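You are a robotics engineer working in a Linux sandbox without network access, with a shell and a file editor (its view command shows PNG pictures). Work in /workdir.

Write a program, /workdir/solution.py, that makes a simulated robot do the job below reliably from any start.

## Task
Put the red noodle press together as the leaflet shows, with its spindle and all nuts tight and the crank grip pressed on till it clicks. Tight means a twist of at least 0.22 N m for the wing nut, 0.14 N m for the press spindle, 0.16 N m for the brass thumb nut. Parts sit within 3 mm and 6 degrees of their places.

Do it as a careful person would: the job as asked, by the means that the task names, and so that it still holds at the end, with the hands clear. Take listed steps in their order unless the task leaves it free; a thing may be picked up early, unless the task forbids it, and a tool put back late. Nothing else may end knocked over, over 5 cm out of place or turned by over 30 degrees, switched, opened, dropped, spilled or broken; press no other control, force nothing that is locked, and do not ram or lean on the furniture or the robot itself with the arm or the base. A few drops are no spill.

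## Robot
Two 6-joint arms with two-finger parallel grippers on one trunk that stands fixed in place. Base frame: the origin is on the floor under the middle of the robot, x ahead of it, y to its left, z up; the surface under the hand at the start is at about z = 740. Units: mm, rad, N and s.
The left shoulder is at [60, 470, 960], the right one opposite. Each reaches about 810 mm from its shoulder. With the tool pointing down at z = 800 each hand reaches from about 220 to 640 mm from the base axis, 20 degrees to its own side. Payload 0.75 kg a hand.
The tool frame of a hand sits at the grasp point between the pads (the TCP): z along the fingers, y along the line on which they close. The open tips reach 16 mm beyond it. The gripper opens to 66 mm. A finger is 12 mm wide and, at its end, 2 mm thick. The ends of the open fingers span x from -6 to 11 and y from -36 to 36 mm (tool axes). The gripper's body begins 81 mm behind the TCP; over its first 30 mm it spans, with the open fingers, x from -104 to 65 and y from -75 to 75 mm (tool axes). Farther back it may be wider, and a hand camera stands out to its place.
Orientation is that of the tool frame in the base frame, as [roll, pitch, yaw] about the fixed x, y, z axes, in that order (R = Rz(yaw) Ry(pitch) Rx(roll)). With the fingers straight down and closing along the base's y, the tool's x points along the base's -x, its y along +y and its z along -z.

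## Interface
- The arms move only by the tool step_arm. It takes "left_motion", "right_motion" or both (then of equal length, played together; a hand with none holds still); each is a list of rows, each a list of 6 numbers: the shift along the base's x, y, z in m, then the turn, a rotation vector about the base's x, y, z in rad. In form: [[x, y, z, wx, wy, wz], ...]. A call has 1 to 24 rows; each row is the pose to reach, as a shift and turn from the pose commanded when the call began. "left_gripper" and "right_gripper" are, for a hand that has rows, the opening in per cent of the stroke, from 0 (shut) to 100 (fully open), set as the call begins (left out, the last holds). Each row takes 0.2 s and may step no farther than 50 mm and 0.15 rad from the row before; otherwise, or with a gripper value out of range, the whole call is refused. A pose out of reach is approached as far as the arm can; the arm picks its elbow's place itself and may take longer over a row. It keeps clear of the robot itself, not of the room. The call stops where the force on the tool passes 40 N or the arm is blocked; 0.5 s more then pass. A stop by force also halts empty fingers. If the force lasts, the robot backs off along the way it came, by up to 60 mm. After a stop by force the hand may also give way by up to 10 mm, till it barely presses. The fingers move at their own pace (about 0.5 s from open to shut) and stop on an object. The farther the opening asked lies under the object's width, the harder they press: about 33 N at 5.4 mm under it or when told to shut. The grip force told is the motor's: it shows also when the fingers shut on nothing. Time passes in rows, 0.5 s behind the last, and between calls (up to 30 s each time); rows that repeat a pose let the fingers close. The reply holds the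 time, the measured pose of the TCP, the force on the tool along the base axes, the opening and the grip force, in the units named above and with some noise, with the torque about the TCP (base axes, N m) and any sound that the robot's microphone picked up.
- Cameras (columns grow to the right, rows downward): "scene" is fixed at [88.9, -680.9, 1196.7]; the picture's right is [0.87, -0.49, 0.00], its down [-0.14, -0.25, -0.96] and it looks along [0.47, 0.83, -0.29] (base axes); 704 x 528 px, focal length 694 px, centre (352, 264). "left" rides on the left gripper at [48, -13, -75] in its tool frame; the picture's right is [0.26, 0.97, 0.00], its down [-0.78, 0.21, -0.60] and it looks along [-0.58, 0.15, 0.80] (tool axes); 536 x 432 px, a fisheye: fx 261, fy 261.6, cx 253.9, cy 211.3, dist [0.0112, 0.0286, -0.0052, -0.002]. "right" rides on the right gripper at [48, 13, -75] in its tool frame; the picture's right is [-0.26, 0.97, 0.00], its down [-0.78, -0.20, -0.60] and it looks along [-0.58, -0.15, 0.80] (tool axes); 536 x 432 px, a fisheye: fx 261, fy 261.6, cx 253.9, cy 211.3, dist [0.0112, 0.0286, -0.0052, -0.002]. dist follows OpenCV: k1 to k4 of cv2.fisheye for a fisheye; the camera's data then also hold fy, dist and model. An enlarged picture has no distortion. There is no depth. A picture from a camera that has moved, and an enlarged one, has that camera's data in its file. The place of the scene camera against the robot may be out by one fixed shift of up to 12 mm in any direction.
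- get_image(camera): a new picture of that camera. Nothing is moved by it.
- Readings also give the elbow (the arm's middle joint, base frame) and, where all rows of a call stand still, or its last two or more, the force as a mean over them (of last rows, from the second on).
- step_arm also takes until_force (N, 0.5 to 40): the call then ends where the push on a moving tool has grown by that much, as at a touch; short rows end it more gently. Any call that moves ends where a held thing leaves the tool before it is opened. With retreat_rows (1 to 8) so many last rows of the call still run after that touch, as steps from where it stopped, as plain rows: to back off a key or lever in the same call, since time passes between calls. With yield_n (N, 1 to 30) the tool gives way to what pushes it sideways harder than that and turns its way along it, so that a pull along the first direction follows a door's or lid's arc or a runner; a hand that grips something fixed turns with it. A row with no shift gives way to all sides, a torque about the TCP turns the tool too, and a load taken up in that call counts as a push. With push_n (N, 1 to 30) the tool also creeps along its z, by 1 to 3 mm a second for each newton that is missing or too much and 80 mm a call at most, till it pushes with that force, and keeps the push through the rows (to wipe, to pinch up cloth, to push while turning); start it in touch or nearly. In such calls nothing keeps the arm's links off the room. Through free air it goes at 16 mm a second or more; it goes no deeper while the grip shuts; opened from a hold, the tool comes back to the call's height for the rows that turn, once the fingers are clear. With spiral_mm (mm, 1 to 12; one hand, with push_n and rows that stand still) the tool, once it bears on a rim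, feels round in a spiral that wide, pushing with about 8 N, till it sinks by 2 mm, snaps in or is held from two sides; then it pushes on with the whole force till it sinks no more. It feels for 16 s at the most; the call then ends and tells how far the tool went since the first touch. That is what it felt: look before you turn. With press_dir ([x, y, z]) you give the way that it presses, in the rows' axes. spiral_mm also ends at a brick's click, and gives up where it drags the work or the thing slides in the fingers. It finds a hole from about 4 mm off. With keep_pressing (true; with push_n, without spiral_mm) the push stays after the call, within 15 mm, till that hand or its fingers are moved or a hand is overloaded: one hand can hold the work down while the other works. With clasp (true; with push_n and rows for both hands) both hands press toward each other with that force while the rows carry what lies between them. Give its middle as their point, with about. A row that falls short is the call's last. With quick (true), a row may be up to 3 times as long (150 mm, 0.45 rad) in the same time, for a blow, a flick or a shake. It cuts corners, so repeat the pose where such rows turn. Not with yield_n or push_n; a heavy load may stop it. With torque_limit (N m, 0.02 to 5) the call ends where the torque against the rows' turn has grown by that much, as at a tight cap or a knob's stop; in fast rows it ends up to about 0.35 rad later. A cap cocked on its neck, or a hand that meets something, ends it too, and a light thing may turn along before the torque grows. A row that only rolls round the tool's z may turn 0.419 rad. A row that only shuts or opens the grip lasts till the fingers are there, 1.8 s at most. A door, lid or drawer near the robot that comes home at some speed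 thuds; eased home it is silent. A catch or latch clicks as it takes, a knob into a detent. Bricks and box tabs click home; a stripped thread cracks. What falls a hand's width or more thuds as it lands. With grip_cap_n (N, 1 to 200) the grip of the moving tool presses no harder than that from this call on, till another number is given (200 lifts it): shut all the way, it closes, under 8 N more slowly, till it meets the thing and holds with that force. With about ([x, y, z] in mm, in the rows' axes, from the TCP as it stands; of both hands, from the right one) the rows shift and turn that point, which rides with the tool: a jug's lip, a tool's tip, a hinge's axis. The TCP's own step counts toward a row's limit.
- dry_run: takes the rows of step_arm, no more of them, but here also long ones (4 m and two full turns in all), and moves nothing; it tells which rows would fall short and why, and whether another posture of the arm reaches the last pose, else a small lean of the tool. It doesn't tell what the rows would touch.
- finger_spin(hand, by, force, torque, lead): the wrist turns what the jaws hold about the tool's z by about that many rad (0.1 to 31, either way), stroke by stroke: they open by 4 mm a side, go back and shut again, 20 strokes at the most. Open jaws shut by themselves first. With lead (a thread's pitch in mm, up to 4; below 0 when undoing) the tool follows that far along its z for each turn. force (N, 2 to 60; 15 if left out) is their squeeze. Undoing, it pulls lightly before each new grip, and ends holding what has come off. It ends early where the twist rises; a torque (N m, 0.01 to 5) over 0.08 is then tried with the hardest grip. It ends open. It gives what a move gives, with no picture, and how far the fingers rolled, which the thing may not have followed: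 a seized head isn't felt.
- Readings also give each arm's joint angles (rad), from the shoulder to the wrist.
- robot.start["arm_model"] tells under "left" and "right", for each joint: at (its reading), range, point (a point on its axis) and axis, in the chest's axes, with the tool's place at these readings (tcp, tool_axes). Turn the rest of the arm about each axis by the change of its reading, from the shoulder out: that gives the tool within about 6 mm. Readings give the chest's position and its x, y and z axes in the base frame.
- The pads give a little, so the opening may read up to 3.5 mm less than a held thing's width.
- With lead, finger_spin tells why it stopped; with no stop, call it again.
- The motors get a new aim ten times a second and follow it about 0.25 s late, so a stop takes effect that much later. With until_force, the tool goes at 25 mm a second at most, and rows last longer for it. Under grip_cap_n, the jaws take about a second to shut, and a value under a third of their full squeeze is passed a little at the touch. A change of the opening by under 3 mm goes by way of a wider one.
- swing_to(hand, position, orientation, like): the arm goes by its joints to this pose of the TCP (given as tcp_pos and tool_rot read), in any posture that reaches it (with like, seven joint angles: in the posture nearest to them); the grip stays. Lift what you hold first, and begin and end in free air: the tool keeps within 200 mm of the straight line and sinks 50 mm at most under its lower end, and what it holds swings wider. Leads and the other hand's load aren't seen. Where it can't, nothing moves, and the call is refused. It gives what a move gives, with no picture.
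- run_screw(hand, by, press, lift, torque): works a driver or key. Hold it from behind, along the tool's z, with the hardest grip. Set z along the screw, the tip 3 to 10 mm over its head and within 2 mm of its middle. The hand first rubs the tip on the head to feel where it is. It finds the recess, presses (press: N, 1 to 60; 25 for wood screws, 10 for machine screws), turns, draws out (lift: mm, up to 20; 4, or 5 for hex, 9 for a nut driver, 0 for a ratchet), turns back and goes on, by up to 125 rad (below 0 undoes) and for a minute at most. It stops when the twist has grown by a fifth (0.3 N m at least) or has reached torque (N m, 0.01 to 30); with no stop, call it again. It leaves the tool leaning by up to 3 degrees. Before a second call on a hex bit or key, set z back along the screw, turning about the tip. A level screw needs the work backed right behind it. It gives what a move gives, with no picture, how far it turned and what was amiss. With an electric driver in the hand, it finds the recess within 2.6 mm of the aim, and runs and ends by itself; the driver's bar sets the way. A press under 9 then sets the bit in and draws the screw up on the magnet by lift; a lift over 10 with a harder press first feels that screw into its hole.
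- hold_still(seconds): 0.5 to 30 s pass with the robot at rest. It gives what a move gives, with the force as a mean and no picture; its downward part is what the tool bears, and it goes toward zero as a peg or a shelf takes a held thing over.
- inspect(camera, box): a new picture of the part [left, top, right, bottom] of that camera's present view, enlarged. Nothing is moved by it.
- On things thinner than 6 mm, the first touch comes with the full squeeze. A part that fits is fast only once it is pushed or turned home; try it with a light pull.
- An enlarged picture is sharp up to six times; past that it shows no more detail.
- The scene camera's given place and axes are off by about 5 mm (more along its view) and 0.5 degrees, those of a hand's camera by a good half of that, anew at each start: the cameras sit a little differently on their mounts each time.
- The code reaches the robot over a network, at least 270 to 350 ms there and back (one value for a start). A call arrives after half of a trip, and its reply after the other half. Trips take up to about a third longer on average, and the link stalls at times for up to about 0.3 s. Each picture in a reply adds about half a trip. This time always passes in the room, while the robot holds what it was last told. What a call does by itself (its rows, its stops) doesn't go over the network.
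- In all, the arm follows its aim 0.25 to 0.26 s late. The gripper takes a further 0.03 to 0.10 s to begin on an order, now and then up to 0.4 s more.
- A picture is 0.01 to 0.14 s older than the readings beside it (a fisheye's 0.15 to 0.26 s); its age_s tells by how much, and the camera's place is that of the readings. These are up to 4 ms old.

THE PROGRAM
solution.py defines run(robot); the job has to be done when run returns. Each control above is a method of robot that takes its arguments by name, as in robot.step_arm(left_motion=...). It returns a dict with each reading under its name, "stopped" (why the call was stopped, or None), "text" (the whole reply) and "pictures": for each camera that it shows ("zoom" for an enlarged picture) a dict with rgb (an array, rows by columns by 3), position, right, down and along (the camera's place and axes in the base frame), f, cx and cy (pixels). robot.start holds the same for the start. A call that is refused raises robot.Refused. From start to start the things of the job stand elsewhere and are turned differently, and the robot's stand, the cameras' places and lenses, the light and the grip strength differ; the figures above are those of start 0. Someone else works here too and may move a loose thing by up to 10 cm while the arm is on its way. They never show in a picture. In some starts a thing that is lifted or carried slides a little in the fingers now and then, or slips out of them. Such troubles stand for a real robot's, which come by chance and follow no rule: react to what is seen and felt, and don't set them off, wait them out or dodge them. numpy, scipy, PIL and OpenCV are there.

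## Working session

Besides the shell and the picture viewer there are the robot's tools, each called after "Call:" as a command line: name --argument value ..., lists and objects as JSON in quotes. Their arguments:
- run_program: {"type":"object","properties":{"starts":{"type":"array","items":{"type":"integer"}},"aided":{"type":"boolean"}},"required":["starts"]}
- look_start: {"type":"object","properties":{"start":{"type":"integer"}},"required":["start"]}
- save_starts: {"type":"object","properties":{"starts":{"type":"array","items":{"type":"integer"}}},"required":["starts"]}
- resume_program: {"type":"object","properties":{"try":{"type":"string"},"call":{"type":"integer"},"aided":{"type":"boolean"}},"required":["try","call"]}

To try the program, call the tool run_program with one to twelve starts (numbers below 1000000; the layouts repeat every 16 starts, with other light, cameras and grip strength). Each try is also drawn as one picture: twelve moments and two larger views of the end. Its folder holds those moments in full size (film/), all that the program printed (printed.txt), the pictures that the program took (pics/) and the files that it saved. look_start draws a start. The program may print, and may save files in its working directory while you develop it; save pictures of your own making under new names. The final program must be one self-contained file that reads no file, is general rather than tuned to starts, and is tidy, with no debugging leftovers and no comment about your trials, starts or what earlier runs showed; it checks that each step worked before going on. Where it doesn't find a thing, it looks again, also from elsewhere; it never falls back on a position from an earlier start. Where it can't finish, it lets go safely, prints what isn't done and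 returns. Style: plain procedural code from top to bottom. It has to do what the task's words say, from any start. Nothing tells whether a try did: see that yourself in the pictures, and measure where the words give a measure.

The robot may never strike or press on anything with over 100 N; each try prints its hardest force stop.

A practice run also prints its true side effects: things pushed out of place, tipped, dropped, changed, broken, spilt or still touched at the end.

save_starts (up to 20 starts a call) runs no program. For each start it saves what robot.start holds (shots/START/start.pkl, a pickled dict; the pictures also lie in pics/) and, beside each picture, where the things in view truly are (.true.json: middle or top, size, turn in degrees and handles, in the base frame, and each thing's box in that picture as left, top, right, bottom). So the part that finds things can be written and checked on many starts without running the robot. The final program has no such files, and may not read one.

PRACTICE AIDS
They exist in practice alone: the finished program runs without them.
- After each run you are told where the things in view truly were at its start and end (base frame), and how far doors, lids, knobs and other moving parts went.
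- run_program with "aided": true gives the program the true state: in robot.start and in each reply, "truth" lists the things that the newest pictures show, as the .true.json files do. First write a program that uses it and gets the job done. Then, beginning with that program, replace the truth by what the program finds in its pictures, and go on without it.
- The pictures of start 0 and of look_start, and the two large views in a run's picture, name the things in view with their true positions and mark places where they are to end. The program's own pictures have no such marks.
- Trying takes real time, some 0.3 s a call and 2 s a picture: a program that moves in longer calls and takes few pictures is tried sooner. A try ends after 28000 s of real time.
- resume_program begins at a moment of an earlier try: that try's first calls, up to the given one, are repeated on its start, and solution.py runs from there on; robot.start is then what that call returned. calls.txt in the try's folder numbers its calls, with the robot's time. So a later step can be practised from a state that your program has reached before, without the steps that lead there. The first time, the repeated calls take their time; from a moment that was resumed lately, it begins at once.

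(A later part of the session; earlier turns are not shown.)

```bash
cd /workdir && cat src/d_parts.py src/e_arm.py
```

```text
# ---------------------------------------------------------------- the things of the job
# Each stands upright on z = 0 of its own frame. The stand's x points away from the robot.

POST_Y = 58.0
SQUARE = [(1, 1), (1, -1), (-1, -1), (-1, 1)]
ON_EDGE = frame(turn=(np.pi / 2, 0, 0))
WING = [(7, 2.1), (18.6, 8.3), (19.8, 18.5), (16.5, 21.6), (6.6, 12)]

CORES = {
    "sieve": shape(lathe([(35, 0), (35, 14)]), circle(31.5, 14)),
    "die": lathe([(20.3, 0), (20.3, 6), (27, 6), (27, 16), (20.8, 16), (20.8, 25.5), (18.8, 28)], rims=[0, 2, 3, 5, 6]),
    "ring": hoop(21.3, 27, 0, 6.8),
    "barrel": shape(lathe([(26, 0), (26, 75)]), circle(22.7, 75)),
    "piston": lathe([(19.5, 0), (21, 1.8), (21, 33.1), (20.3, 34)], rims=[1, 2]),
    "cross head": shape(lathe([(12, 16), (12, 20)]), circle(7.3, 20)),
    "wing nut": shape(lathe([(8, 0), (8, 12)]), circle(4.7, 12)),
    "spindle": shape(lathe([(4.3, 0), (5.1, 0.8), (5.1, 22), (5.8, 22), (5.8, 85), (14, 85), (14, 99)], rims=[0, 5, 6]),
                     lathe([(3.85, 120), (3.85, 133), (2.8, 134.3)], rims=[2])),
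    "wheel": shape(hoop(38, 45, 0, 10), lathe([(13, 0), (13, 22)], rims=[1])),
    "thumb nut": shape(lathe([(9, 0), (9, 7), (13.4, 7), (13.4, 18), (11.7, 20)], rims=[0, 2, 4]), circle(4.1, 20)),
    "crank grip": lathe([(8, 0), (8, 22), (9, 29.7), (6, 36)], rims=[0, 3]),
    "tub": lathe([(26, 0), (26, 56), (28, 56), (28, 68)], rims=[0, 2, 3]),
    "block": shape(box(-30, 30, -30, 30, 0, 49), circle(7.3, 49)),
}
PIN = lathe([(3.2, 10), (3.2, 30)], 40.5, 0)
SHAPES = {
    **CORES,
    "sieve": shape(CORES["sieve"], box(-88, -33, -6.8, 6.8, 0, 16.6)),
    "barrel": shape(hoop(22.7, 26, 0, 75), circle(22.5, 6.5), circle(22.5, 55), {"solids": lathe([(22, 6.5), (22, 55)])["solids"]}),
    "cross head": shape(CORES["cross head"], box(-15, 15, -73, 73, 0, 16),
                        circle(4.8, 16, 0, POST_Y), circle(4.8, 16, 0, -POST_Y)),
    "wing nut": shape(CORES["wing nut"],
                      *[prism([(side * x, z) for x, z in WING], -1.7, 1.7, ON_EDGE) for side in (1, -1)]),
    "spindle": shape(CORES["spindle"], box(-4.75, 4.75, -4.75, 4.75, 99, 120)),
    "wheel": shape(CORES["wheel"], PIN,
                   *[line((5.4 * a, 5.4 * b, 22), (5.4 * b, -5.4 * a, 22)) for a, b in SQUARE],
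                   *[prism([(12, -3.7), (38.5, -3.7), (38.5, 3.7), (12, 3.7)], 1, 7.6, upright(0, 0, 0, k * np.pi / 2))
                     for k in range(4)]),
    "thumb nut": shape(lathe([(9, 0), (9, 7), (13.4, 7), (13.4, 18), (11.5, 20)], rims=[0]),
                       *[circle(r, z, lobes=-0.03) for r, z in ((13.6, 7), (13.6, 18), (11.7, 20), (4.1, 20))]),
    "stand": shape(box(-54.7, 54.7, -89.5, 89.5, 0, 8), box(-36, 36, -72, 72, 62.3, 72), circle(21, 72),
                   *[lathe([(4.3, 8), (4.3, 10.4)], 43 * a, 78 * b, [1]) for a, b in SQUARE],
                   *[piece for side in (1, -1) for piece in (
                       box(-29.6, 29.6, side * 50.3, side * 65.3, 8, 62.3),
                       box(-39.8, 35.5, side * 36.5, side * 40.2, 8, 14.8),
                       lathe([(6.3, 72), (6.3, 200.2), (3.7, 200.2), (3.7, 229), (2.9, 230)],
                             0, side * POST_Y, [0, 1, 4]))]),
}
# The turn after which a thing looks the same again; round things aren't listed.
PERIODS = {"sieve": 2 * np.pi, "cross head": np.pi, "wing nut": np.pi, "spindle": np.pi / 2,
           "wheel": 2 * np.pi, "thumb nut": np.pi / 4, "block": np.pi / 2, "stand": np.pi}
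# How a fallen part lies: the point of its axis over its spot, that point's height, and the axis' rise.
FALLEN = {"barrel": (37.5, 26, 0), "piston": (17, 21, 0), "wing nut": (10, 8, 0), "spindle": (67, 12, 6 * DEG),
          "thumb nut": (12, 13.2, 0), "crank grip": (18, 8.6, 2 * DEG)}
# Brightness, redness and blueness against the table, the plainest things first.
TINTS = {"sieve": (-0.38, -0.4, 0.51), "wheel": (-0.8, -0.06, 0.15), "cross head": (-0.54, 0.47, 0.11),
         "ring": (-0.25, 0.4, -0.36), "die": (0.11, 0.06, -0.36), "piston": (0.32, -0.09, 0.12),
         "barrel": (-0.13, -0.04, 0.07), "thumb nut": (-0.19, 0.1, -0.41), "block": (-0.16, 0.08, -0.11),
         "crank grip": (-0.27, 0.07, -0.13), "wing nut": (-0.19, -0.05, 0.1)}
SEARCH_ORDER = tuple(TINTS) + ("spindle",)
# The leaflet's order. Each part has its mate, its seat in the mate's frame, and how far it goes in.
SEATS = {
    "sieve": ("stand", (0, 0, 8), 0),
    "die": ("stand", (0, 0, 66), 6),
    "ring": ("die", (0, 0, 16), 12),
    "barrel": ("die", (0, 0, 22.8), 5.2),
    "piston": ("barrel", (0, 0, 55), 20),
    "cross head": ("stand", (0, 0, 200.2), 30),
    "wing nut 1": ("stand", (0, POST_Y, 216.2), 14),
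    "wing nut 2": ("stand", (0, -POST_Y, 216.2), 14),
    "spindle": ("cross head", (0, 0, -20), 40),
    "wheel": ("spindle", (0, 0, 98.7), 35.5),
    "thumb nut": ("spindle", (0, 0, 120.5), 14),
    "crank grip": ("wheel", (40.5, 0, 10), 20),
}
PARTS = tuple(SEATS)
# The pitch of each thread, and how far above its seat the part meets it.
THREADS = {"wing nut": (1.25, 8.0), "spindle": (4.0, 12.0), "thumb nut": (1.25, 8.0)}
CATCH = 2.5  # how far above its seat the crank grip meets its catch


def kind_of(name):
    return name.rstrip(" 0123456789")


def bodies_of(job, without=()):
    """(shape, pose) of all things that stand on the table or sit on the press."""
    return [(SHAPES[kind_of(name)], pose) for name, pose in job["things"].items() if name not in without]


def press_bodies(job, without=None):
    return [(SHAPES[kind_of(name)], job["things"][name]) for name in ["stand"] + job["fitted"] if name != without]


# ---------------------------------------------------------------- the arm and the room it needs
# Joints: waist, shoulder, elbow, forearm roll, wrist pitch, wrist roll.

UPPER_ARM, FOREARM, HAND = np.array([59.55, 0, 300]), 300.0, 199.74
JOINT_AXES = (2, 1, 1, 2, 1, 2)
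JOINT_LOW = np.array([-2.6, -1.6, 0.5, -2.85, 0.25, -2.85])
JOINT_HIGH = np.array([2.6, 1.16, 2.9, 2.85, 2.05, 2.85])
STROKE = 66.0
DECK = (181.0, 837.0)  # front and top of the plate that the arms stand on
TIP = np.array([2.6, 0.0, 16.0])


def turning(axis, angles):
    """Poses turned by the angles about one of the coordinate axes."""
    poses = np.tile(np.eye(4), np.shape(angles) + (1, 1))
    a, b = (axis + 1) % 3, (axis + 2) % 3
    poses[..., a, a] = poses[..., b, b] = np.cos(angles)
    poses[..., b, a] = np.sin(angles)
    poses[..., a, b] = -poses[..., b, a]
    return poses


def links(arm, joints):
    """The frame behind each joint, and last that of the tool."""
    frames, pose = [], frame(arm["shoulder"])
    for index, reach in enumerate((0 * UP, UPPER_ARM, FOREARM * UP, 0 * UP, 0 * UP, HAND * UP)):
        frames.append(pose @ turning(JOINT_AXES[index], joints[..., index]))
        pose = frames[-1] @ frame(reach)
    return frames + [pose]


def tool_at(arm, joints):
    return links(arm, joints)[-1]


def joints_for(arm, poses):
    """The joints that give the tool these poses, with the elbow up and the wrist bent forward."""
    wrist = poses[..., :3, 3] - HAND * poses[..., :3, 2] - arm["shoulder"]
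    upper, kink = length(UPPER_ARM), np.arctan2(UPPER_ARM[0], UPPER_ARM[2])
    waist = np.arctan2(wrist[..., 1], wrist[..., 0])
    bend = np.arccos(np.clip((length(wrist) ** 2 - upper ** 2 - FOREARM ** 2) / (2 * upper * FOREARM), -1, 1))
    rise = (np.arctan2(length(wrist[..., :2]), wrist[..., 2])
            - np.arctan2(FOREARM * np.sin(bend), upper + FOREARM * np.cos(bend)))
    rest = turning(1, -rise - bend) @ turning(2, -waist) @ poses
    return np.stack([waist, rise - kink, bend + kink, np.arctan2(rest[..., 1, 2], rest[..., 0, 2]),
                     np.arccos(np.clip(rest[..., 2, 2], -1, 1)), np.arctan2(rest[..., 2, 1], -rest[..., 2, 0])], -1)


def in_range(joints):
    return np.all((joints > JOINT_LOW) & (joints < JOINT_HIGH), axis=-1)


def strain(joints):
    """A cost for postures in which the arm is nearly stretched or the wrist nearly straight."""
    return (3 * np.maximum(1.15 - joints[..., 2], 0) ** 2 + 3 * np.maximum(0.7 - joints[..., 4], 0) ** 2
            + 0.05 * joints[..., 3] ** 2 + 0.02 * joints[..., 5] ** 2)


def heading(azimuth, tilt):
    """The tool's turn with its fingers tilted from straight down toward the azimuth, camera below."""
    return turning(2, azimuth) @ turning(1, np.pi - np.asarray(tilt))


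def shifted(poses, shift):
    poses = np.array(poses) + np.zeros(np.shape(shift)[:-1] + (4, 4))
    poses[..., :3, 3] += shift
    return poses


def rest_pose(arm):
    return shifted(heading(0, 0.3), arm["shoulder"] + (220, 0, 130))


def other_arm(job, arm):
    return job["arms"][HANDS[1 - HANDS.index(arm["hand"])]]


def finger_corners(opening, z):
    """The corners of both fingers' sections at the given z of the tool."""
    wide = np.interp(z, (-81, -60, -52, 16), (22, 26, 27, 5.6))
    inner, outer = np.interp(z, (-81, 16), (7, 0)), np.interp(z, (-81, -48, 16), (26, 26, 2))
    return np.array([[(TIP[0] + x * wide, side * (opening / 2 + y), z) for x in (-1, 1) for y in (inner, outer)]
                     for side in (1, -1)])


def fingertips(opening):
    """The three edges of each fingertip that the hand's camera sees against the room."""
    edges = (((7.0, 0, 16.4), (-1.6, 0, 16.4)), ((-2.6, 0.1, 15.4), (-10.4, 2.2, -9.6)), ((8.0, 2, 15.4), (13.5, 12, -9.6)))
    return shape(*[line(*[(x, side * (opening / 2 + y), z) for x, y, z in edge]) for edge in edges for side in (1, -1)])


def fingers(opening):
    """The fingers as a shape that hides things, drawn a little thicker than they are."""
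    corners = np.concatenate([finger_corners(opening, z) for z in (-81, -52, 16)], 1)
    swell = 1.2 * np.array([(a, b, c) for a, b in SQUARE for c in (1, -1)])
    return shape({"solids": [solid((finger[:, None] + swell).reshape(-1, 3)) for finger in corners]})


def hand_balls(arm, opening):
    """Balls (x, y, z, radius) in the tool frame that cover the hand."""
    corners = np.stack([finger_corners(opening, z) for z in (16, 9, 2, -6, -14, -23, -32, -41, -50, -60, -70)])
    points = np.concatenate([corners.reshape(-1, 3), corners[:, :, 1::2].mean(2).reshape(-1, 3)])
    rail = [(x, y, -93, 13) for x in (-8, 13) for y in np.linspace(-66, 66, 9)]
    wrist = [(-8, 0, -120, 25), (8, 0, -120, 25), (0, 0, -145, 32), (0, 0, -172, 33), (0, 0, -200, 38), (-48, 0, -127, 20)]
    housing = [(x, y, z, 17) for x, z in ((-72, -130), (-90, -115), (-92, -128)) for y in (-10, 10)]
    camera = [(55, arm["lens"][1, 3], -80, 12), (38, arm["lens"][1, 3], -80, 7)]
    return np.r_[np.c_[points, np.zeros(len(points))], rail, wrist, housing, camera]


def distance_to(bodies, points, reach=90.0):
    """Signed distance of the points from the nearest of the bodies, or the reach where none lies within it."""
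    reach = reach + np.zeros(points.shape[:-1])
    nearest = reach.copy()
    for body, pose in bodies:
        middle, half = body["bounds"].mean(0), np.ptp(body["bounds"], axis=0) / 2
        beyond = abs(points - carry(pose, middle)) - abs(pose[:3, :3]) @ half
        near = np.maximum(np.maximum(beyond[..., 0], beyond[..., 1]), beyond[..., 2]) < reach
        if near.any():
            x, y, z, dx, dy, dz, radius = np.array(body["blocks"], np.float32).T[:, :, None]
            local = carry(inverse(pose), points[near]).astype(np.float32).T
            x, y, z = abs(local[0] - x) - dx, abs(local[1] - y) - dy, abs(local[2] - z) - dz
            aside = np.hypot(np.maximum(x, 0), np.maximum(y, 0)) + np.minimum(np.maximum(x, y), 0) - radius
            gaps = np.hypot(np.maximum(aside, 0), np.maximum(z, 0)) + np.minimum(np.maximum(aside, z), 0)
            nearest[near] = np.minimum(nearest[near], gaps.min(0))
    return nearest


def rim_of(kind, pose):
    return carry(pose, np.concatenate(SHAPES[kind]["edges"])[::7, :3])


def clearance(job, arm, joints, opening, bodies, load=None, enough=24.0):
    """For each posture, the least room between the arm, with its load (name, pose in the tool), and all else."""
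    frames = links(arm, joints)
    balls = hand_balls(arm, opening)
    if load:
        points = rim_of(kind_of(load[0]), load[1])
        balls = np.r_[balls, np.c_[points, np.zeros(len(points))]]
    centres = balls[:, :3] @ np.swapaxes(frames[-1][..., :3, :3], -1, -2) + frames[-1][..., None, :3, 3]
    share = np.array([[0.4], [0.55], [0.7], [0.85]])
    forearm = frames[2][..., None, :3, 3] * (1 - share) + frames[3][..., None, :3, 3] * share
    centres = np.concatenate([centres, forearm], -2)
    radii, tips = np.r_[balls[:, 3], [40] * 4], np.r_[balls[:, 2] > 0, [False] * 4]
    x, y, z = np.moveaxis(carry(inverse(job["things"]["stand"]), centres), -1, 0)
    table, leaflet, cupboard = z + 5.5 * tips, 175 + 0.45 * z - x, np.maximum.reduce([370 - y, z - 260, -60 - x])
    misread = np.minimum(tool_at(arm, joints - arm["offsets"]) - frames[-1], 0)[..., None, :3, 3]
    deck = ((centres + misread)[..., ::2] - DECK).max(-1)
    parked = length(centres - carry(rest_pose(other_arm(job, arm)), (-20, 0, -90))) - 125
    gaps = np.minimum.reduce([distance_to(bodies, centres, radii + enough), table, leaflet, cupboard, deck, parked])
    return (gaps + 2.5 * tips - radii).min(-1)
```

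```bash
cd /workdir && cat src/f_move.py src/g_look.py
```

```text
# ---------------------------------------------------------------- moving
# An arm's true joints are its readings plus fixed offsets, which are found from pictures.
# Its soft motors are aimed past the goal by their sag and, in the way they turn, their friction.

FRICTION = np.array([0.0053, 0.011, 0.009, 0.0025, 0.003, 0.004])
SOFTNESS = np.array([0, 0.033, 0.035, 0.12, 0.07, 0.27]) / 1000
HAND_WEIGHT = 4.5


class Setback(Exception):
    """A step didn't work out; the text tells what was seen or felt."""


def sag(arm, joints, middle=(-12, 0, -125)):
    """How far the joints give under the hand's weight, or under as much at another point of the tool."""
    frames = links(arm, joints)
    weight = frames[-1][..., :3, :] @ (*middle, 1)
    return SOFTNESS * np.stack([(np.cross(weight - pose[..., :3, 3], -UP) * pose[..., :3, axis]).sum(-1)
                                for pose, axis in zip(frames, JOINT_AXES)], -1)


def take_readings(job, reply):
    for hand, arm in job["arms"].items():
        read = np.array(reply[hand + "_joint angles"])[[0, 1, 3, 4, 5, 6]] * arm["signs"]
        pose = frame(reply[hand + "_tcp_pos"], Rotation.from_euler("xyz", reply[hand + "_tool_rot"]).as_rotvec())
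        finer = joints_for(arm, pose)
        arm["read"] = finer if abs(finer - read).max() < 0.02 else read
        arm["opening"] = reply[hand + "_gripper_width"]
        arm["force"], arm["moment"] = np.array(reply[hand + "_force"]), np.array(reply[hand + "_moment"])
    job["heard"] += str(reply.get("heard", ""))
    return reply


def joints_now(arm):
    return arm["read"] + arm["offsets"]


def tool_now(arm):
    return tool_at(arm, joints_now(arm))


def forget_aim(arm):
    """After a stop the motors' aim is only roughly known; the next free move tells it better."""
    arm["aim"] = arm["read"] - sag(arm, arm["read"])
    arm["drag"], arm["drift"], arm["trust"] = np.zeros(6), np.zeros(6), 0.15


def drive(job, arm, path, opening=None, wait=0, since=None, push=0.0, **options):
    """Run through the true joints of the path, a row each, after wait rows for the fingers to move.

    In touch with something the arm lags behind, so since gives the goal of the move before,
    and push the force (N) with which the fingertips are to bear down, for each row or for all.
    """
    path, job["last arm"] = np.reshape(path, (-1, 6)), arm
    aims, before = [arm["aim"]] * wait, joints_now(arm) if since is None else since
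    for joints, force in zip(path, np.broadcast_to(push, len(path))):
        arm["drag"] = np.clip(arm["drag"] + (joints - before) / 0.0016, -1, 1)
        give = sag(arm, joints) - sag(arm, joints, TIP) * force / HAND_WEIGHT
        aims.append(joints - arm["offsets"] - give + FRICTION * arm["drag"] - arm["drift"])
        before = joints
    if opening is not None:
        options[arm["hand"] + "_gripper"] = float(np.clip(100 * opening / STROKE, 0, 100))
    rows, most = [], 2.9 if options.get("quick") else 0.97
    for start, end in zip([arm["aim"]] + aims, aims):
        a, b = tool_at(arm, start), tool_at(arm, end)
        count = int(max(length((b - a)[:3, 3]) / 48, length(rotation_vector(b @ inverse(a))) / 0.147) / most) + 1
        rows += [start + (end - start) * (k + 1) / count for k in range(count)]
    while rows:
        origin, batch, rows = tool_at(arm, arm["aim"]), rows[:24], rows[24:]
        motion = [np.r_[(pose - origin)[:3, 3] / 1000, rotation_vector(pose @ inverse(origin))].tolist()
                  for pose in tool_at(arm, np.array(batch))]
        reply = take_readings(job, job["robot"].step_arm(**{arm["hand"] + "_motion": motion}, **options))
        arm["aim"] = batch[-1]
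        if "as far as the arm can" in reply["text"]:
            reply["stopped"] = reply["stopped"] or "out of reach"
        if reply["stopped"]:
            forget_aim(arm)
            return reply
    if since is None and len(path):
        surprise = arm["read"] - sag(arm, arm["read"]) - arm["aim"] + FRICTION * arm["drag"] - arm["drift"]
        arm["drift"] += surprise - arm["trust"] * np.clip(surprise, -0.01, 0.01)
        arm["trust"] = min(arm["trust"] + 0.25, 0.65)
    return reply


def go(job, arm, path, opening=None, **options):
    """Drive a path on which nothing should stop the hand."""
    reply = drive(job, arm, path, opening, **options)
    if reply["stopped"]:
        raise Setback("the %s hand was stopped: %s" % (arm["hand"], reply["stopped"]))


def straight(arm, start, end, step=12.0):
    """The joints along the straight way between two poses of the tool, the start left out."""
    shift, turn = (end - start)[:3, 3], rotation_vector(end @ inverse(start))
    count = int(max(length(shift), 250 * length(turn)) / step) + 1
    return joints_for(arm, np.array([about(start[:3, 3], shift * k / count, turn * k / count) @ start
                                     for k in range(1, count + 1)]))


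def sweep(arm, start, end, step):
    """Evenly spaced joints from start to end, so that the tool goes about step mm between them."""
    poses = tool_at(arm, np.linspace(start, end, 9))
    travel = max(max(length((b - a)[:3, 3]), 310 * length(rotation_vector(b @ inverse(a))))
                 for a, b in zip(poses, poses[1:]))
    count = int(max(8 * travel, 150 * abs(end - start).max()) / step) + 1
    return np.linspace(start, end, count + 1)[1:]


def glide(job, arm, pose, step=12.0, **options):
    go(job, arm, straight(arm, tool_now(arm), pose, step), **options)


def settle(job, arm, pose, within, point=(0, 0, 8), tries=6):
    """Go to the pose in free air and nudge till the given point of the tool is that near; returns its miss."""
    for attempt in range(tries):
        glide(job, arm, pose, 8.0)
        miss = length((carry(tool_now(arm), point) - carry(pose, point)) * (1, 1, 0.6))
        if miss < within + 0.1 * attempt:
            break
    return miss


def clear_chain(job, arm, stops, opening, verdicts):
    """The shortest chain of clear legs from the first of the stops to the second, or None."""
    bodies = bodies_of(job)
    room = clearance(job, arm, stops, opening, bodies, arm["load"])
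    costs = length((stops[:, None] - stops) * (500, 450, 350, 120, 200, 100)) + 60
    costs[2:][room[2:] < 7] = 0
    for leg, clear in verdicts.items():
        costs[leg] *= clear
    for _ in range(150):
        way, previous = dijkstra(costs, indices=0, return_predecessors=True)
        if np.isinf(way[1]):
            break
        chain = [1]
        while chain[0]:
            chain.insert(0, previous[chain[0]])
        legs = [leg for leg in zip(chain, chain[1:]) if leg not in verdicts]
        if not legs:
            return stops[chain]
        for a, b in legs:
            path = sweep(arm, stops[a], stops[b], 10)
            gone = 10 * np.arange(1, len(path) + 1)
            wanted = np.minimum(np.minimum(room[a] + 0.1 * gone, room[b] + 0.1 * (gone[-1] - gone)) - 2.5, 18)
            verdicts[a, b] = np.all(clearance(job, arm, path, opening, bodies, arm["load"]) > wanted)
            costs[a, b] *= verdicts[a, b]
    return None


def route(job, arm, goal, opening):
    """Waypoints in joints from here to the goal that keep clear of everything known."""
    stops = [joints_now(arm), goal]
    ends, poses = tool_at(arm, np.array(stops)), []
    for pose in ends:
        inward, back = (arm["shoulder"] - pose[:3, 3]) * (1, 1, 0), -pose[:3, 2] * (1, 1, 0)
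        poses += [shifted(pose, shift) for shift in (
            40 * UP, 100 * UP - 30 * pose[:3, 2], 30 * UP - 90 * pose[:3, 2], 120 * back, (-70, 0, 0), (-120, 0, 30),
            (-170, 0, 90), 160 * UP + 0.1 * inward, 280 * UP + 0.25 * inward, 60 * UP + 0.25 * inward)]
    poses += [shifted(heading(0, 0.3), (x, y * arm["shoulder"][1], 1080)) for x in (220, 330) for y in (0.2, 0.7)]
    chance, verdicts = job["chance"], {}
    for spread in (30, 50, 80, 120, 0):
        stops += [joints for joints in joints_for(arm, np.array(poses)) if in_range(joints)]
        chain = clear_chain(job, arm, np.array(stops), opening, verdicts)
        if chain is not None:
            return chain
        poses = [about(pose[:3, 3], spread * chance.normal((-0.5, 0, 0.7), 0.8), spread * chance.normal(0, 0.003, 3)) @ pose
                 for pose in ends for _ in range(25)]
    raise Setback("there is no clear way for the hand")


def travel(job, arm, pose, opening=None):
    """Take the tool to the pose by a clear way, with the other arm out of it."""
    if length((pose - rest_pose(arm))[:3, 3]) > 1:
        park(job, other_arm(job, arm))
    stops = route(job, arm, joints_for(arm, pose), max(arm["opening"], opening or 0))
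    path = np.concatenate([stops[:1]] + [sweep(arm, a, b, 24 if arm["load"] else 36) for a, b in zip(stops, stops[1:])])
    ending = path[-2] + np.array([[0.7], [0.95], [1]]) * (path[-1] - path[-2])
    go(job, arm, np.r_[path[1:-1], ending], opening)


def park(job, arm):
    if length((tool_now(arm) - rest_pose(arm))[:3, 3]) > 40:
        travel(job, arm, rest_pose(arm))


def start_job(robot):
    job = {"robot": robot, "arms": {}, "things": {}, "sightings": [], "fitted": [], "headroom": 180, "heard": "",
           "chance": np.random.default_rng(0)}
    for hand in HANDS:
        job["arms"][hand] = {
            "hand": hand, "signs": np.array([-1, 1, 1, -1, 1, -1]) if hand == "left" else np.ones(6),
            "shoulder": np.add(robot.start["arm_model"][hand]["point"][1], robot.start["chest position"]).round(),
            "offsets": np.zeros(6), "mount": np.eye(4), "finger sightings": [], "load": None}
    take_readings(job, robot.start)
    for hand, arm in job["arms"].items():
        arm["lens"] = inverse(tool_at(arm, arm["read"])) @ prepare(robot.start["pictures"][hand])["pose"]
        arm["optics"] = {key: value for key, value in robot.start["pictures"][hand].items() if key != "rgb"}
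        forget_aim(arm)
        arm["trust"] = 0.65
    return job


# ---------------------------------------------------------------- looking

def camera_now(arm):
    return {**arm["optics"], "pose": tool_now(arm) @ arm["mount"] @ arm["lens"]}


def place_view(arm, view):
    """Give a hand camera's view its true pose, as far as the arm is calibrated by now."""
    tool = tool_at(arm, view["read"] + arm["offsets"]) @ arm["mount"]
    view["pose"] = tool @ inverse(tool_at(arm, view["read"])) @ view["told"]
    view["fingers"] = [(fingers(view["opening"]), tool_at(arm, view["read"] + arm["offsets"]))]
    return view


def photograph(job, arm, points=None, border=12):
    """A view from the hand's camera, enlarged to the given points if these lie close enough together."""
    if points is not None:
        pixels = np.clip(project(camera_now(arm), points), 0, (536, 432))
        middle, half = (pixels.max(0) + pixels.min(0)) / 2, np.maximum(np.ptp(pixels, axis=0) / 2 + border, 40)
    if points is None or half.max() > 175:
        picture = job["robot"].get_image(camera=arm["hand"])["pictures"][arm["hand"]]
    else:
        window = np.clip(np.r_[middle - half, middle + half], 0, (536, 432, 536, 432))
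        picture = job["robot"].inspect(camera=arm["hand"], box=[int(v) for v in window])["pictures"]["zoom"]
    view = prepare(picture)
    view.update(hand=arm["hand"], read=arm["read"], opening=arm["opening"], told=view["pose"])
    return place_view(arm, view)


def ball_points(middle, radius):
    return middle + radius * np.r_[np.eye(3), -np.eye(3)]


def viewpoint(job, arm, target, distance, elevation, swing=0.0, roll=0.0):
    """The pose of the tool that comes nearest to seeing the target from the wished side, above the fingertips."""
    radial = np.arctan2(*(target - arm["shoulder"])[1::-1])
    changes = np.stack(np.meshgrid(np.arange(-4, 5) * 0.15, np.arange(-4, 4) * 0.1, np.arange(4) * 0.15), -1).reshape(-1, 3)
    turns = heading(radial + swing + changes[:, 0], np.pi / 2 - elevation - changes[:, 1] - 0.3) @ turning(2, roll)
    sight = turns[:, :3, :3] @ (-np.sin(0.3), 0, np.cos(0.3))
    poses = shifted(turns, target - sight * distance * (1 + changes[:, 2:]) - turns[:, :3, :3] @ arm["lens"][:3, 3])
    joints = joints_for(arm, poses)
    costs = np.where(in_range(joints), (changes ** 2) @ (1, 2, 2) + 0.3 * strain(joints), np.inf)
    for index in np.argsort(costs)[:80]:
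        if (np.isfinite(costs[index]) and poses[index, 2, 3] > TABLE + job["headroom"]
                and clearance(job, arm, joints[index], STROKE, bodies_of(job), arm["load"], 32) > 30):
            return poses[index]
    return None


def view_from(job, arm, target, distance, elevation, swing=0.0, roll=0.0, spread=0.5):
    """Go to such a viewpoint and take in what lies within the spread (rad) of the target."""
    pose = viewpoint(job, arm, target, distance, elevation, swing, roll)
    if pose is None:
        return None
    travel(job, arm, pose, None if arm["load"] else STROKE)
    view = photograph(job, arm, ball_points(target, spread * length(target - camera_now(arm)["pose"][:3, 3])), 0)
    if arm["load"]:
        view["fingers"].append((SHAPES[kind_of(arm["load"][0])], tool_now(arm) @ arm["load"][1]))
    return view


def calibrate(job):
    """Find the stand's place, the joints' offsets and the cameras' seats that best explain all sightings."""
    stand = job["things"]["stand"]
    spreads = np.r_[15, 15, 0.1, np.tile([0.03] * 3 + [0.08] * 3 + [3] * 3 + [0.005] * 3, 2)]
    start = job.setdefault("calibration", np.zeros(27))
    guess = job.setdefault("stand guess", stand)

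    def apply(values):
        values = values * spreads
        job["things"]["stand"] = upright(*(guess[:2, 3] + values[:2]), TABLE, yaw_of(guess) + values[2])
        for arm, own in zip(job["arms"].values(), values[3:].reshape(2, 12)):
            arm["offsets"], arm["mount"] = own[:6], about(arm["lens"][:3, 3], own[6:9], own[9:])

    def misfit(values):
        apply(values)
        gaps = [values]
        for arm in job["arms"].values():
            for seen, weights in arm["finger sightings"]:
                gap = arm["mount"] @ seen
                gaps.append(weights @ np.r_[carry(gap, TIP) - TIP, rotation_vector(gap)])
        for hand, read, seen, weights in job["sightings"]:
            arm = job["arms"][hand]
            gap = tool_at(arm, read + arm["offsets"]) @ arm["mount"] @ seen @ inverse(job["things"]["stand"])
            pivot = tool_at(arm, read)[:3, 3]
            gaps.append(weights @ np.r_[carry(gap, pivot) - pivot, rotation_vector(gap)])
        return np.concatenate(gaps)

    job["calibration"] = least_squares(misfit, start, loss="soft_l1", f_scale=2, ftol=1e-4).x
    apply(job["calibration"])


def weights_for(covariance, slack):
    return np.linalg.inv(np.linalg.cholesky(covariance + np.diag(np.repeat(slack, 3)) ** 2))


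def sight_fingers(job, arm):
    """Find the fingertips in the hand's own camera, which tells how that sits on the hand."""
    view = photograph(job, arm, carry(tool_now(arm), finger_corners(arm["opening"], 16).reshape(-1, 3)), 45)
    view["pose"] = inverse(tool_at(arm, view["read"])) @ view["told"]
    motion, share, spread = locate(view, [(fingertips(arm["opening"]), np.eye(4))], TIP, np.diag([3] * 3 + [0.005] * 3))
    if share > 0.65:
        arm["finger sightings"].append((motion, weights_for(spread, (0.3, 0.01))))
        calibrate(job)


def sight_stand(job, arm, view):
    """Find the stand in a hand camera's view and let that improve the calibration."""
    known = sum(sighting[0] == arm["hand"] for sighting in job["sightings"])
    doubt = (1.0, 0.4, 0.25)[min(known, 2)]
    pivot, stand = tool_at(arm, view["read"])[:3, 3], job["things"]["stand"]
    for scale in (doubt, 1.3):
        motion, share, spread = locate(view, [(SHAPES["stand"], stand)], pivot,
                                       scale * np.diag([12, 12, 9, 0.06, 0.06, 0.06]), view["fingers"], 8)
        if share > 0.52:
            tool = tool_at(arm, view["read"] + arm["offsets"]) @ arm["mount"]
            job["sightings"].append((arm["hand"], view["read"], inverse(tool) @ motion @ stand,
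                                     weights_for(spread, (0.4, 0.002))))
            calibrate(job)
            return True
    return False
```

```bash
cd /workdir && cat src/h_survey.py src/i_plan.py
```

```text
# ---------------------------------------------------------------- finding things on the table

def table_grid(x0, x1, y0, y1, step):
    return np.stack(np.meshgrid(np.arange(x0, x1, step), np.arange(y0, y1, step), TABLE), -1).reshape(-1, 3)


def in_sight(view, points, screens):
    pixels = project(view, points)
    seen = np.all((pixels > 10) & (pixels < np.array(view["tone"].shape[1::-1]) - 10), axis=1)
    seen[seen] = ~hidden(view["pose"][:3, 3], points[seen], view.get("fingers", []) + screens)
    return seen


def middle_of(body):
    return UP * body["bounds"].mean(0)


def radius_of(body):
    return length(np.concatenate(body["edges"])[:, :2]).max()


def table_scores(view, body, spots, turn, screens):
    """How well the body, so turned and moved to each of the spots, agrees with the view; NaN where unseen."""
    scores = np.full(len(spots), np.nan)
    cells = np.unique(spots[:, :2] // 120 @ (1, 100), return_inverse=True)[1]
    seen = in_sight(view, spots + carry(turn, middle_of(body)), screens)
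    for cell in np.unique(cells[seen]):
        chosen = seen & (cells == cell)
        centre = spots[chosen].mean(0)
        points, tangents = visible_edges(view, [(body, shifted(turn, centre))], count=45)
        if len(points) > 10:
            pixels = project(view, points + (spots[chosen] - centre)[:, None])
            shrink = int(np.clip(3.0 * view["f"] / length(centre - view["pose"][:3, 3]), 2, 8))
            scores[chosen] = edge_scores(view, pixels, image_normals(view, points, tangents)[1], shrink)
    return scores


def find_stand(job):
    """Find the stand roughly from the scene camera."""
    view = prepare(job["robot"].start["pictures"]["scene"])
    spots = table_grid(300, 760, -400, 450, 5.0)
    trials = []
    for yaw in np.arange(-30, 31, 6) * DEG:
        scores = np.nan_to_num(table_scores(view, SHAPES["stand"], spots, turning(2, yaw), []))
        trials.append((scores.max(), upright(*spots[scores.argmax()], yaw)))
    results = []
    for _, pose in sorted(trials, key=lambda trial: -trial[0])[:4]:
        motion, share, _ = locate(view, [(SHAPES["stand"], pose)], pose[:3, 3], np.diag([6, 6, 6, 0.01, 0.01, 0.05]))
        results.append((share, motion @ pose))
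    share, pose = max(results, key=lambda result: result[0])
    job["things"]["stand"] = upright(*pose[:2, 3], TABLE, yaw_of(pose))
    return share


def lying(kind, yaws):
    """The poses of a fallen part over the origin, with its top toward the yaws."""
    middle, height, rise = FALLEN[kind]
    return turning(2, yaws) @ frame(height * UP, (0, np.pi / 2 - rise, 0)) @ frame(-middle * UP, np.pi / 2 * UP)


def likely_poses(views, body, turns, spots, screens, count):
    """The spots, each with one of the turns, where the views agree best with the body."""
    scores = np.array([[table_scores(view, body, spots, turn, screens) for view in views] for turn in turns])
    scores = np.nansum(scores, 1) / (np.isfinite(scores).sum(1) + 0.7)
    best, found = scores.max(0), []
    while len(found) < count and best.max() > 0.17:
        index = best.argmax()
        found.append(shifted(turns[scores[:, index].argmax()], spots[index]))
        best[length(spots - spots[index]) < 20] = 0
    return found


def best_yaw(views, body, pose, period, others=()):
    """The pose turned about its own axis so that the body agrees best with the views."""
    poses = pose @ turning(2, np.arange(0, period, min(5 / radius_of(body), period / 6)))
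    scores = np.zeros(len(poses))
    for view in views:
        shrink = int(np.clip(2.0 * view["f"] / length(pose[:3, 3] - view["pose"][:3, 3]), 2, 10))
        for index, trial in enumerate(poses):
            points, tangents = visible_edges(view, [(body, trial)], list(others) + view.get("fingers", []), 150)
            if len(points) > 10:
                scores[index] += edge_scores(view, *image_normals(view, points, tangents), shrink)
    return poses[scores.argmax()]


def tint(view, body, pose, screens):
    """The thing's brightness and colour against the table round it, as logarithms."""
    reach = radius_of(body) + 2 * middle_of(body)[2] + 10
    spots = table_grid(-reach, reach, -reach, reach, reach / 25) + pose[:3, 3] * (1, 1, 0)
    spots = spots[in_sight(view, spots, screens)]
    covered = hidden(view["pose"][:3, 3], spots, [(body, pose)])
    if not 3 < covered.sum() < len(spots):
        return np.zeros(3)
    column, row = project(view, spots).round().astype(int).T
    red, green, blue = np.log(view["tone"][row, column]).T
    colours = np.c_[green, red - green, blue - green]
    return np.median(colours[covered], 0) - np.median(colours[~covered], 0)


def pin_side(views, pose):
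    """The wheel's pose, turned by quarters so that its pin lies where the views show it."""
    poses = pose @ turning(2, np.arange(4) * np.pi / 2)
    shares = [sum(fit(view, [(PIN, trial)], trial[:3, 3], np.diag([0.7] * 3 + [0] * 3)[:3],
                      view.get("fingers", []), (4, 3))[1] for view in views) for trial in poses]
    return poses[np.argmax(shares)]


def best_views(views, kind, pose, screens):
    marks = carry(pose, np.concatenate(CORES[kind]["edges"])[::12, :3])
    seen = np.array([in_sight(view, marks, screens).mean() for view in views])
    detail = np.array([view["f"] / length((pose - view["pose"])[:3, 3]) for view in views])
    worth = (seen > 0.55) * (detail > 0.68) * seen ** 3 * detail
    return [views[index] for index in np.argsort(worth)[::-1][:3] if worth[index] > 0.3 * max(worth)]


def judge(views, kind, pose, pivot, freedom, screens):
    """Fit the thing in each view; returns how well its edges and colour fit, and its mean pose."""
    shares, tints, changes = [], [], []
    for view in views:
        motion, share, _ = fit(view, [(SHAPES[kind], pose)], pivot, freedom, screens + view["fingers"], (9, 5, 3))
        shares.append(share)
        tints.append(tint(view, SHAPES[kind], motion @ pose, screens))
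        changes.append(np.r_[(carry(motion, pivot) - pivot) * (1, 1, 0), rotation_vector(motion)])
    stain = length((np.mean(tints, 0) - TINTS[kind]) * (0.3, 1, 1)) if kind in TINTS else 0
    return ((np.mean(shares) + max(shares)) / 2 - max(stain - 0.13, 0),
            about(pivot, *np.split(np.average(changes, 0, np.array(shares) ** 4 + 1e-9), 2)) @ pose)


def examine(views, kind, pose, screens):
    """Fit the whole thing in the nearest views; returns how well it fits there, and its pose."""
    views, freedom = best_views(views, kind, pose, screens), np.diag([2.5, 2.5, 1.5, 0, 0, 0.08])[[0, 1, 2, 5]]
    if not views:
        return 0.0, pose
    if standing(pose):
        if kind in PERIODS:
            pose = best_yaw(views[:2], SHAPES[kind], pose, PERIODS[kind] / (4 if kind == "wheel" else 1), screens)
        quality, pose = judge(views, kind, pose, pose[:3, 3], freedom, screens)
        return quality, pin_side(views, pose) if kind == "wheel" else pose
    pivot, results = carry(pose, FALLEN[kind][0] * UP), []
    freedom = np.r_[freedom, [np.r_[0, 0, 0, pose[:3, 2] * 0.25 * (kind in PERIODS)]]]
    for end in (0, np.pi):
        _, trial = judge(views, kind, about(pivot, turn=end * UP) @ pose, pivot, freedom, screens)
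        results.append(judge(views, kind, trial, pivot, freedom, screens))
    return max(results, key=lambda result: result[0])


def search(job, names, views, spots, fallen=False):
    """Look for these things, all of one kind, among the free spots; those found are entered in the job."""
    kind, names, screens = kind_of(names[0]), list(names), press_bodies(job)
    spots = spots[distance_to(bodies_of(job), spots + 4 * UP) > 7]
    turns = turning(2, np.arange(0, 90, 18 if kind == "block" else 90) * DEG)
    poses = likely_poses(views, CORES[kind], turns, spots, screens, 4 + 3 * len(names)) if kind != "spindle" else []
    if kind == "spindle" and "block" in job["things"]:
        poses = [shifted(job["things"]["block"], 4 * UP)]
    if fallen and kind in FALLEN:
        turns = lying(kind, np.arange(0, np.pi * (1 if kind in ("barrel", "piston") else 2), min(9 / FALLEN[kind][0], 0.35)))
        poses += likely_poses(views, SHAPES[kind], turns, spots, screens, 5)
    for quality, pose in sorted([examine(views, kind, pose, screens) for pose in poses], key=lambda result: -result[0]):
        middle = carry(pose, middle_of(SHAPES[kind]))
        if names and quality > (0.3 if kind == "spindle" else 0.45) and distance_to(bodies_of(job), middle[None])[0] > 5:
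            job["things"][names.pop(0)] = pose


def work_area(job):
    x, y = job["things"]["stand"][:2, 3]
    return table_grid(x - 310, x + 170, y - 430, y + 290, 4.0)


def missing(job, kind):
    names = [name for name in PARTS + ("block",) if kind_of(name) == kind]
    held = [arm["load"][0] for arm in job["arms"].values() if arm["load"]]
    return [name for name in names if name not in job["things"] and name not in held]


def search_missing(job, views, fallen=None):
    """Search the views for all that is missing; one kind may have fallen over."""
    for kind in sorted(SEARCH_ORDER, key=lambda kind: kind == fallen):
        if missing(job, kind) and (kind != "spindle" or kind == fallen):
            search(job, missing(job, kind), views, work_area(job), kind == fallen)
    if fallen != "spindle" and missing(job, "spindle") and "block" in job["things"]:
        job["things"]["spindle"] = shifted(job["things"]["block"], 4 * UP)


def look_over(job, arm, elevation=1.2, swing=0.0):
    """Views of this arm's side of the table."""
    side = np.sign(arm["shoulder"][1])
    targets = carry(job["things"]["stand"], ((50, side * 165 - 20, 0), (-150, side * 200 - 20, 0), (-130, side * 50, 0)))
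    views = [view_from(job, arm, target, 400, elevation, side * swing) for target in targets]
    return [view for view in views if view]


def look_behind(job, arm, elevation=0.95):
    side = np.sign(arm["shoulder"][1])
    view = view_from(job, arm, carry(job["things"]["stand"], (105, 0, 0)), 300, elevation, -side * 0.7, spread=0.42)
    return [view] if view else []


def survey(job):
    """Calibrate both arms against the stand and find the parts and what stands near them."""
    if find_stand(job) < 0.5:
        raise Setback("the stand isn't in the scene camera's view")
    views = []
    for arm in job["arms"].values():
        side = np.sign(arm["shoulder"][1])
        for distance, elevation, swing, roll in ((420, 0.8, 0, 0), (330, 0.55, 0.6, 0.3), (330, 0.7, -0.6, -0.3),
                                                 (340, 1.0, 0.2, -0.3), (380, 0.6, -0.2, 0.3)):
            if sum(sighting[0] == arm["hand"] for sighting in job["sightings"]) < 3:
                view = view_from(job, arm, carry(job["things"]["stand"], (0, 0, 90)), distance, elevation,
                                 side * swing, side * roll, 0.45)
                views += [view] if view and sight_stand(job, arm, view) else []
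        views += look_over(job, arm)
        sight_fingers(job, arm)
    views = [place_view(job["arms"][view["hand"]], view) for view in views]
    search_missing(job, views)
    search(job, ["tub %d" % number for number in range(6)], views, work_area(job))
    search_again(job, PARTS)


def search_again(job, wanted, fallen=None):
    """Look from other sides till the wanted parts are found."""
    job["headroom"] = 180
    for elevation, swing in ((1.05, 0.6), (1.0, -0.5), (0.8, 0.2)):
        for arm in job["arms"].values():
            if any(name in missing(job, kind_of(name)) for name in wanted):
                search_missing(job, look_behind(job, arm, elevation - 0.1) + look_over(job, arm, elevation, swing), fallen)
    job["headroom"] = 40


def look_round(job, arm, spot, distance=330, spread=0.5):
    """Views of a spot on the table from up to three sides."""
    views = [view_from(job, arm, spot * (1, 1, 0) + TABLE * UP, distance, elevation, swing, spread=spread)
             for elevation, swing in ((1.2, 0.0), (0.95, 0.6), (0.95, -0.6))]
    return [view for view in views if view]


def find_again(job, name):
    """Survey the loose things anew, since this part, last known near some spot, has moved or fallen."""
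    kind, known, views = kind_of(name), dict(job["things"]), []
    job["headroom"] = 180
    for arm in sorted(job["arms"].values(), key=lambda arm: arm is not job["last arm"]):
        if name in known and not views:
            views += look_round(job, arm, known[name][:3, 3])
        views += look_over(job, arm, 1.15, job["chance"].uniform(-0.3, 0.5))
    for other in PARTS + ("block",):
        if other not in job["fitted"]:
            job["things"].pop(other, None)
    search_missing(job, views, kind)
    for other, pose in known.items():
        if kind_of(other) != kind:
            job["things"].setdefault(other, pose)
    search_again(job, [name], kind)
    if name in job["things"] and not standing(job["things"][name]):
        spot = carry(job["things"][name], FALLEN[kind][0] * UP)
        views = look_round(job, min(job["arms"].values(), key=lambda arm: length(arm["shoulder"] - spot)), spot, 220, 0.35)
        job["things"][name] = examine(views, kind, job["things"][name], press_bodies(job))[1]


# ---------------------------------------------------------------- choosing grips
# A grip is an azimuth in the part's frame and a tilt of the fingers from straight down.

AZIMUTHS = np.arange(36) * 10 * DEG
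TILTS = np.array([0, 10, 20, 28, 35, 42, 48, 55, 63]) * DEG
# Where the fingertips' lowest corner goes, the width held, the opening before, and the handiest tilt.
GRIPS = {
    "sieve": ((-68, 0, 3), 13.6, 32, 0.3),
    "die": ((0, 0, 18.3), 41.6, 56, 0.55),
    "ring": ((0, 0, 1.2), 54, 66, 0.5),
    "barrel": ((0, 0, 45), 52, 66, 0.7),
    "piston": ((0, 0, 23), 42, 56, 0.6),
    "cross head": ((0, 0, 3), 30, 46, 0.5),
    "wing nut": ((0, 0, 2.5), 16, 30, 0.6),
    "spindle": ((0, 0, 85), 28, 44, 0.8),
    "wheel": ((0, 0, 11.5), 26, 40, 0.65),
    "thumb nut": ((0, 0, 7), 27, 41, 0.7),
    "crank grip": ((0, 0, 13), 16, 30, 0.7),
}
# The grips that a part's shape allows, and the turns of it that its seat allows, in steps of the azimuths.
GRIP_SIDES = {"sieve": [0, 18], "cross head": [9, 27], "wing nut": [35, 0, 1, 17, 18, 19]}
SEAT_TURNS = {"sieve": [0], "cross head": [0, 18], "wheel": [0, 9, 18, 27]}
# Tilts and pinches that serve only to move a part out of an awkward place, or to stand it up.
ANY_TILTS = np.r_[-140:-60:10, -63, -55, -48, -42, -35, -28, -20, -10, TILTS / DEG, 70:141:10] * DEG
PINCHES = {
    "sieve": [((x, 0, 3), 13.6, 32, [0, 18]) for x in (-80, -50)],
    "cross head": [((0, y, 3), 30, 46, [9, 27]) for y in (-35, 35)],
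    "wing nut": [((0, 0, 11), 38, 54, [8, 9, 10, 26, 27, 28])],
    "wheel": [((-41.5 * np.cos(a), -41.5 * np.sin(a), 2), 7, 22, [(side + 9) % 36, (side + 27) % 36])
              for side, a in enumerate(AZIMUTHS) if side % 9 in (3, 6)],
}


def main_pinch(kind):
    return GRIPS[kind][:3] + (GRIP_SIDES.get(kind, list(range(36))),)


def grip_pose(spot, azimuth, tilt):
    """The tool's pose in the part's frame, with the pads over the spot."""
    turn, side = heading(azimuth, tilt), np.where(tilt < 0, -1, 1)
    beyond = 5 * np.sin(tilt) - 5.6 * side * np.cos(tilt)
    ahead = np.stack(np.broadcast_arrays(beyond * np.cos(azimuth), beyond * np.sin(azimuth), 0), -1)
    return shifted(turn, spot + ahead - turn[..., :3, :3] @ TIP - 5.6 * side[..., None] * turn[..., :3, 0])


def drawn_back(poses, share=1.0):
    """The tool, drawn back from a grip so that its camera has the part in full view."""
    return shifted(poses, share * (15 * UP - 45 * poses[..., :3, 2]))


def way_costs(job, arm, ways, opening, bodies, costs=0.0):
    """Add what it costs to go through each list of poses: infinity where the arm can't or would touch something."""
    joints = joints_for(arm, np.stack(ways))
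    able = in_range(joints).all(0) & (abs(np.diff(joints, axis=0)).max((0, -1), initial=0) < 1.2) & np.isfinite(costs)
    room = np.where(able, 24.0, 0)
    for stop in joints:
        able = room > 2
        if able.any():
            room[able] = np.minimum(room[able], clearance(job, arm, stop[able], opening, bodies))
    return np.maximum(costs, np.where(room > 2, strain(joints).max(0) + 6 / np.maximum(room - 1, 1), np.inf))


def lift_for(name):
    return 58 if name == "spindle" else max(30, SEATS[name][2] + 10)


def table_costs(job, arm, name, pose, pinch, tilts=TILTS):
    """The cost of each grip (azimuth, tilt) for taking the part up from this pose, or putting it down there."""
    (spot, width, opening, sides), others = pinch, bodies_of(job, [name])
    grips = pose @ grip_pose(spot, AZIMUTHS[sides, None], tilts)
    costs = np.full((36, len(tilts)), np.inf)
    costs[sides] = np.where((abs(grips[..., 2, 1]) < 0.2) & (grips[..., 2, 2] < -0.4), 0, np.inf)
    costs[sides] = way_costs(job, arm, [drawn_back(grips, share) for share in (0, 0.3, 0.6, 1)], opening,
                             others + [(SHAPES[kind_of(name)], pose)], costs[sides])
    costs[sides] = way_costs(job, arm, [shifted(grips, lift_for(name) * UP)], width, others, costs[sides])
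    return costs


def seat_of(job, name):
    """The part's pose on the finished press, before any turn about its own axis."""
    mate, spot, _ = SEATS[name]
    pose = job["things"][mate]
    return upright(*carry(pose, spot), yaw_of(pose))


def stroke_room(costs, most):
    """For each azimuth, by how many steps the hand can turn clockwise from there."""
    able = np.isfinite(costs)
    return np.cumprod([np.roll(able, steps, 0) for steps in range(most + 1)], 0).sum(0) - 1


def seat_costs(job, arm, name):
    """The cost of each grip, told in the seat's frame, for bringing the part to its seat and leaving it there."""
    kind, bodies, width = kind_of(name), bodies_of(job, [name]), GRIPS[kind_of(name)][1]
    grips = seat_of(job, name) @ grip_pose(GRIPS[kind][0], AZIMUTHS[:, None], TILTS)
    above = shifted(grips, (26 if name == "sieve" else SEATS[name][2] + 12) * UP)
    sight = (above[..., None, :3, :] @ np.array([(x, 0, z, 1) for x in (0, 30) for z in (-30, -45, -60, -75)])[..., None])
    costs = np.where(distance_to(bodies, sight[..., 0], 20.0).min(-1) > 14, 0, np.inf)
    costs = way_costs(job, arm, [grips, drawn_back(grips, 0.5), drawn_back(grips)], min(width + 9, STROKE), bodies, costs)
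    if kind in THREADS:
        costs = costs + 0.25 * (10 - stroke_room(costs, 10))
    back = above[..., :3, 0] * (1, 1, 0)
    back /= length(back)[..., None]
    swept = rim_of(kind, seat_of(job, name)) + (above - grips)[0, 0, :3, 3] + np.multiply.outer((20, 45), back[:, :1])
    blocked = (distance_to(bodies, swept, 9.0).min((0, 2)) < 4) | (name == "sieve")
    costs = np.min([way_costs(job, arm, [shifted(above, far * way) for far in (0, 20, 45, 80)], width, bodies, start)
                    for way, start in ((-job["things"]["stand"][:3, 0], costs),
                                       (back, np.where(blocked[:, None], np.inf, costs)))], 0)
    return costs + 1.5 * (TILTS - GRIPS[kind][3]) ** 2


def best_match(taking, leaving, turns):
    """The cheapest (cost, azimuth's index, tilt's index, turn) that both takes a part up and leaves it, so turned."""
    totals = np.stack([taking + np.roll(leaving, -turn, 0) for turn in turns], -1)
    side, tilt, turn = np.unravel_index(totals.argmin(), totals.shape)
    return totals.min(), side, tilt, AZIMUTHS[turns[turn]]


def free_places(job, name):
    """Poses among the parts on the table in which this one can be put down for a moment, the roomiest first."""
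    kind, stand, others = kind_of(name), job["things"]["stand"], bodies_of(job, [name])
    if name == "spindle":
        return [shifted(job["things"]["block"], 4 * UP)]
    spots = carry(stand, table_grid(-240, -80, -190, 200, 20.0) - TABLE * UP)
    room = np.min([distance_to(others, spots + z * UP) for z in (5, 60)], 0)
    liking, places = np.minimum(room, 80) - 0.05 * length(spots - spots.mean(0)), []
    for _ in range(14):
        spot = spots[liking.argmax()]
        liking[length(spots - spot) < 45] = -np.inf
        for yaw in np.array([-40, 40, 0, -80, 80]) * DEG if kind in GRIP_SIDES else [0]:
            pose = upright(*spot, yaw - AZIMUTHS[GRIP_SIDES.get(kind, [0])[0]] * (kind != "wing nut"))
            rim = rim_of(kind, pose)
            if distance_to(others, rim).min() > 12 and carry(inverse(stand), rim)[:, 0].min() > -280:
                places.append(pose)
    return places


def spare_place(job, arm):
    """The handiest free pose on the table for the held part, gripped as it is."""
    name, held = arm["load"]
    kind = kind_of(name)
    turns = turning(2, [0] if name == "sieve" else [0, np.pi] if kind in GRIP_SIDES else AZIMUTHS)
    poses = (np.array(free_places(job, name)).reshape(-1, 1, 4, 4) @ turns).reshape(-1, 4, 4)
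    grips = poses @ inverse(held)
    costs = way_costs(job, arm, [grips, drawn_back(grips), shifted(grips, lift_for(name) * UP)], arm["pinch"][2], bodies_of(job))
    if not np.isfinite(costs).any():
        raise Setback("there is no place to put the %s down" % kind)
    return poses[costs.argmin()]


def best_move(job, name, start, end, pinch, tilts, turns, leaving=None):
    """The cheapest way to move the part between two poses with one grip."""
    moves = []
    for hand, arm in job["arms"].items():
        taking = table_costs(job, arm, name, start, pinch, tilts)
        if np.isfinite(taking).any():
            cost, side, tilt, turn = best_match(
                taking, leaving[hand] if leaving else table_costs(job, arm, name, end, pinch, tilts) + 0.5 * abs(tilts), turns)
            moves.append({"cost": cost, "arm": arm, "pinch": pinch, "grip": grip_pose(pinch[0], AZIMUTHS[side], tilts[tilt]),
                          "pose": end @ turning(2, turn), "final": bool(leaving)})
    return min(moves + [{"cost": np.inf}], key=lambda move: move["cost"])


def plan_move(job, name):
    """The next move toward the part's seat: straight there, or to a place where a better grip can be had."""
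    kind, pose, seat = kind_of(name), job["things"][name], seat_of(job, name)
    leaving = {hand: seat_costs(job, arm, name) for hand, arm in job["arms"].items()}
    stops, onward = free_places(job, name), {}
    turns = [0] if name == "sieve" else [0, 18] if kind in GRIP_SIDES else range(36)

    def to_seat(start):
        return best_move(job, name, start, seat, main_pinch(kind), TILTS, SEAT_TURNS.get(kind, range(36)), leaving)

    best = to_seat(pose)
    for pinch, tilts in [(main_pinch(kind), TILTS)] + [(pinch, ANY_TILTS) for pinch in [main_pinch(kind)] + PINCHES.get(kind, [])]:
        least = min(table_costs(job, arm, name, pose, pinch, tilts).min() for arm in job["arms"].values())
        least += np.min(list(leaving.values())) + 3
        for index, stop in enumerate(stops):
            if best["cost"] <= least:
                break
            if index not in onward:
                onward[index] = to_seat(stop)["cost"] + 1.5
            if onward[index] < best["cost"]:
                move = best_move(job, name, pose, stop, pinch, tilts, turns)
                best = min(best, {**move, "cost": move["cost"] + onward[index]}, key=lambda move: move["cost"])
        if best["cost"] < 9:
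            break
    return best
```

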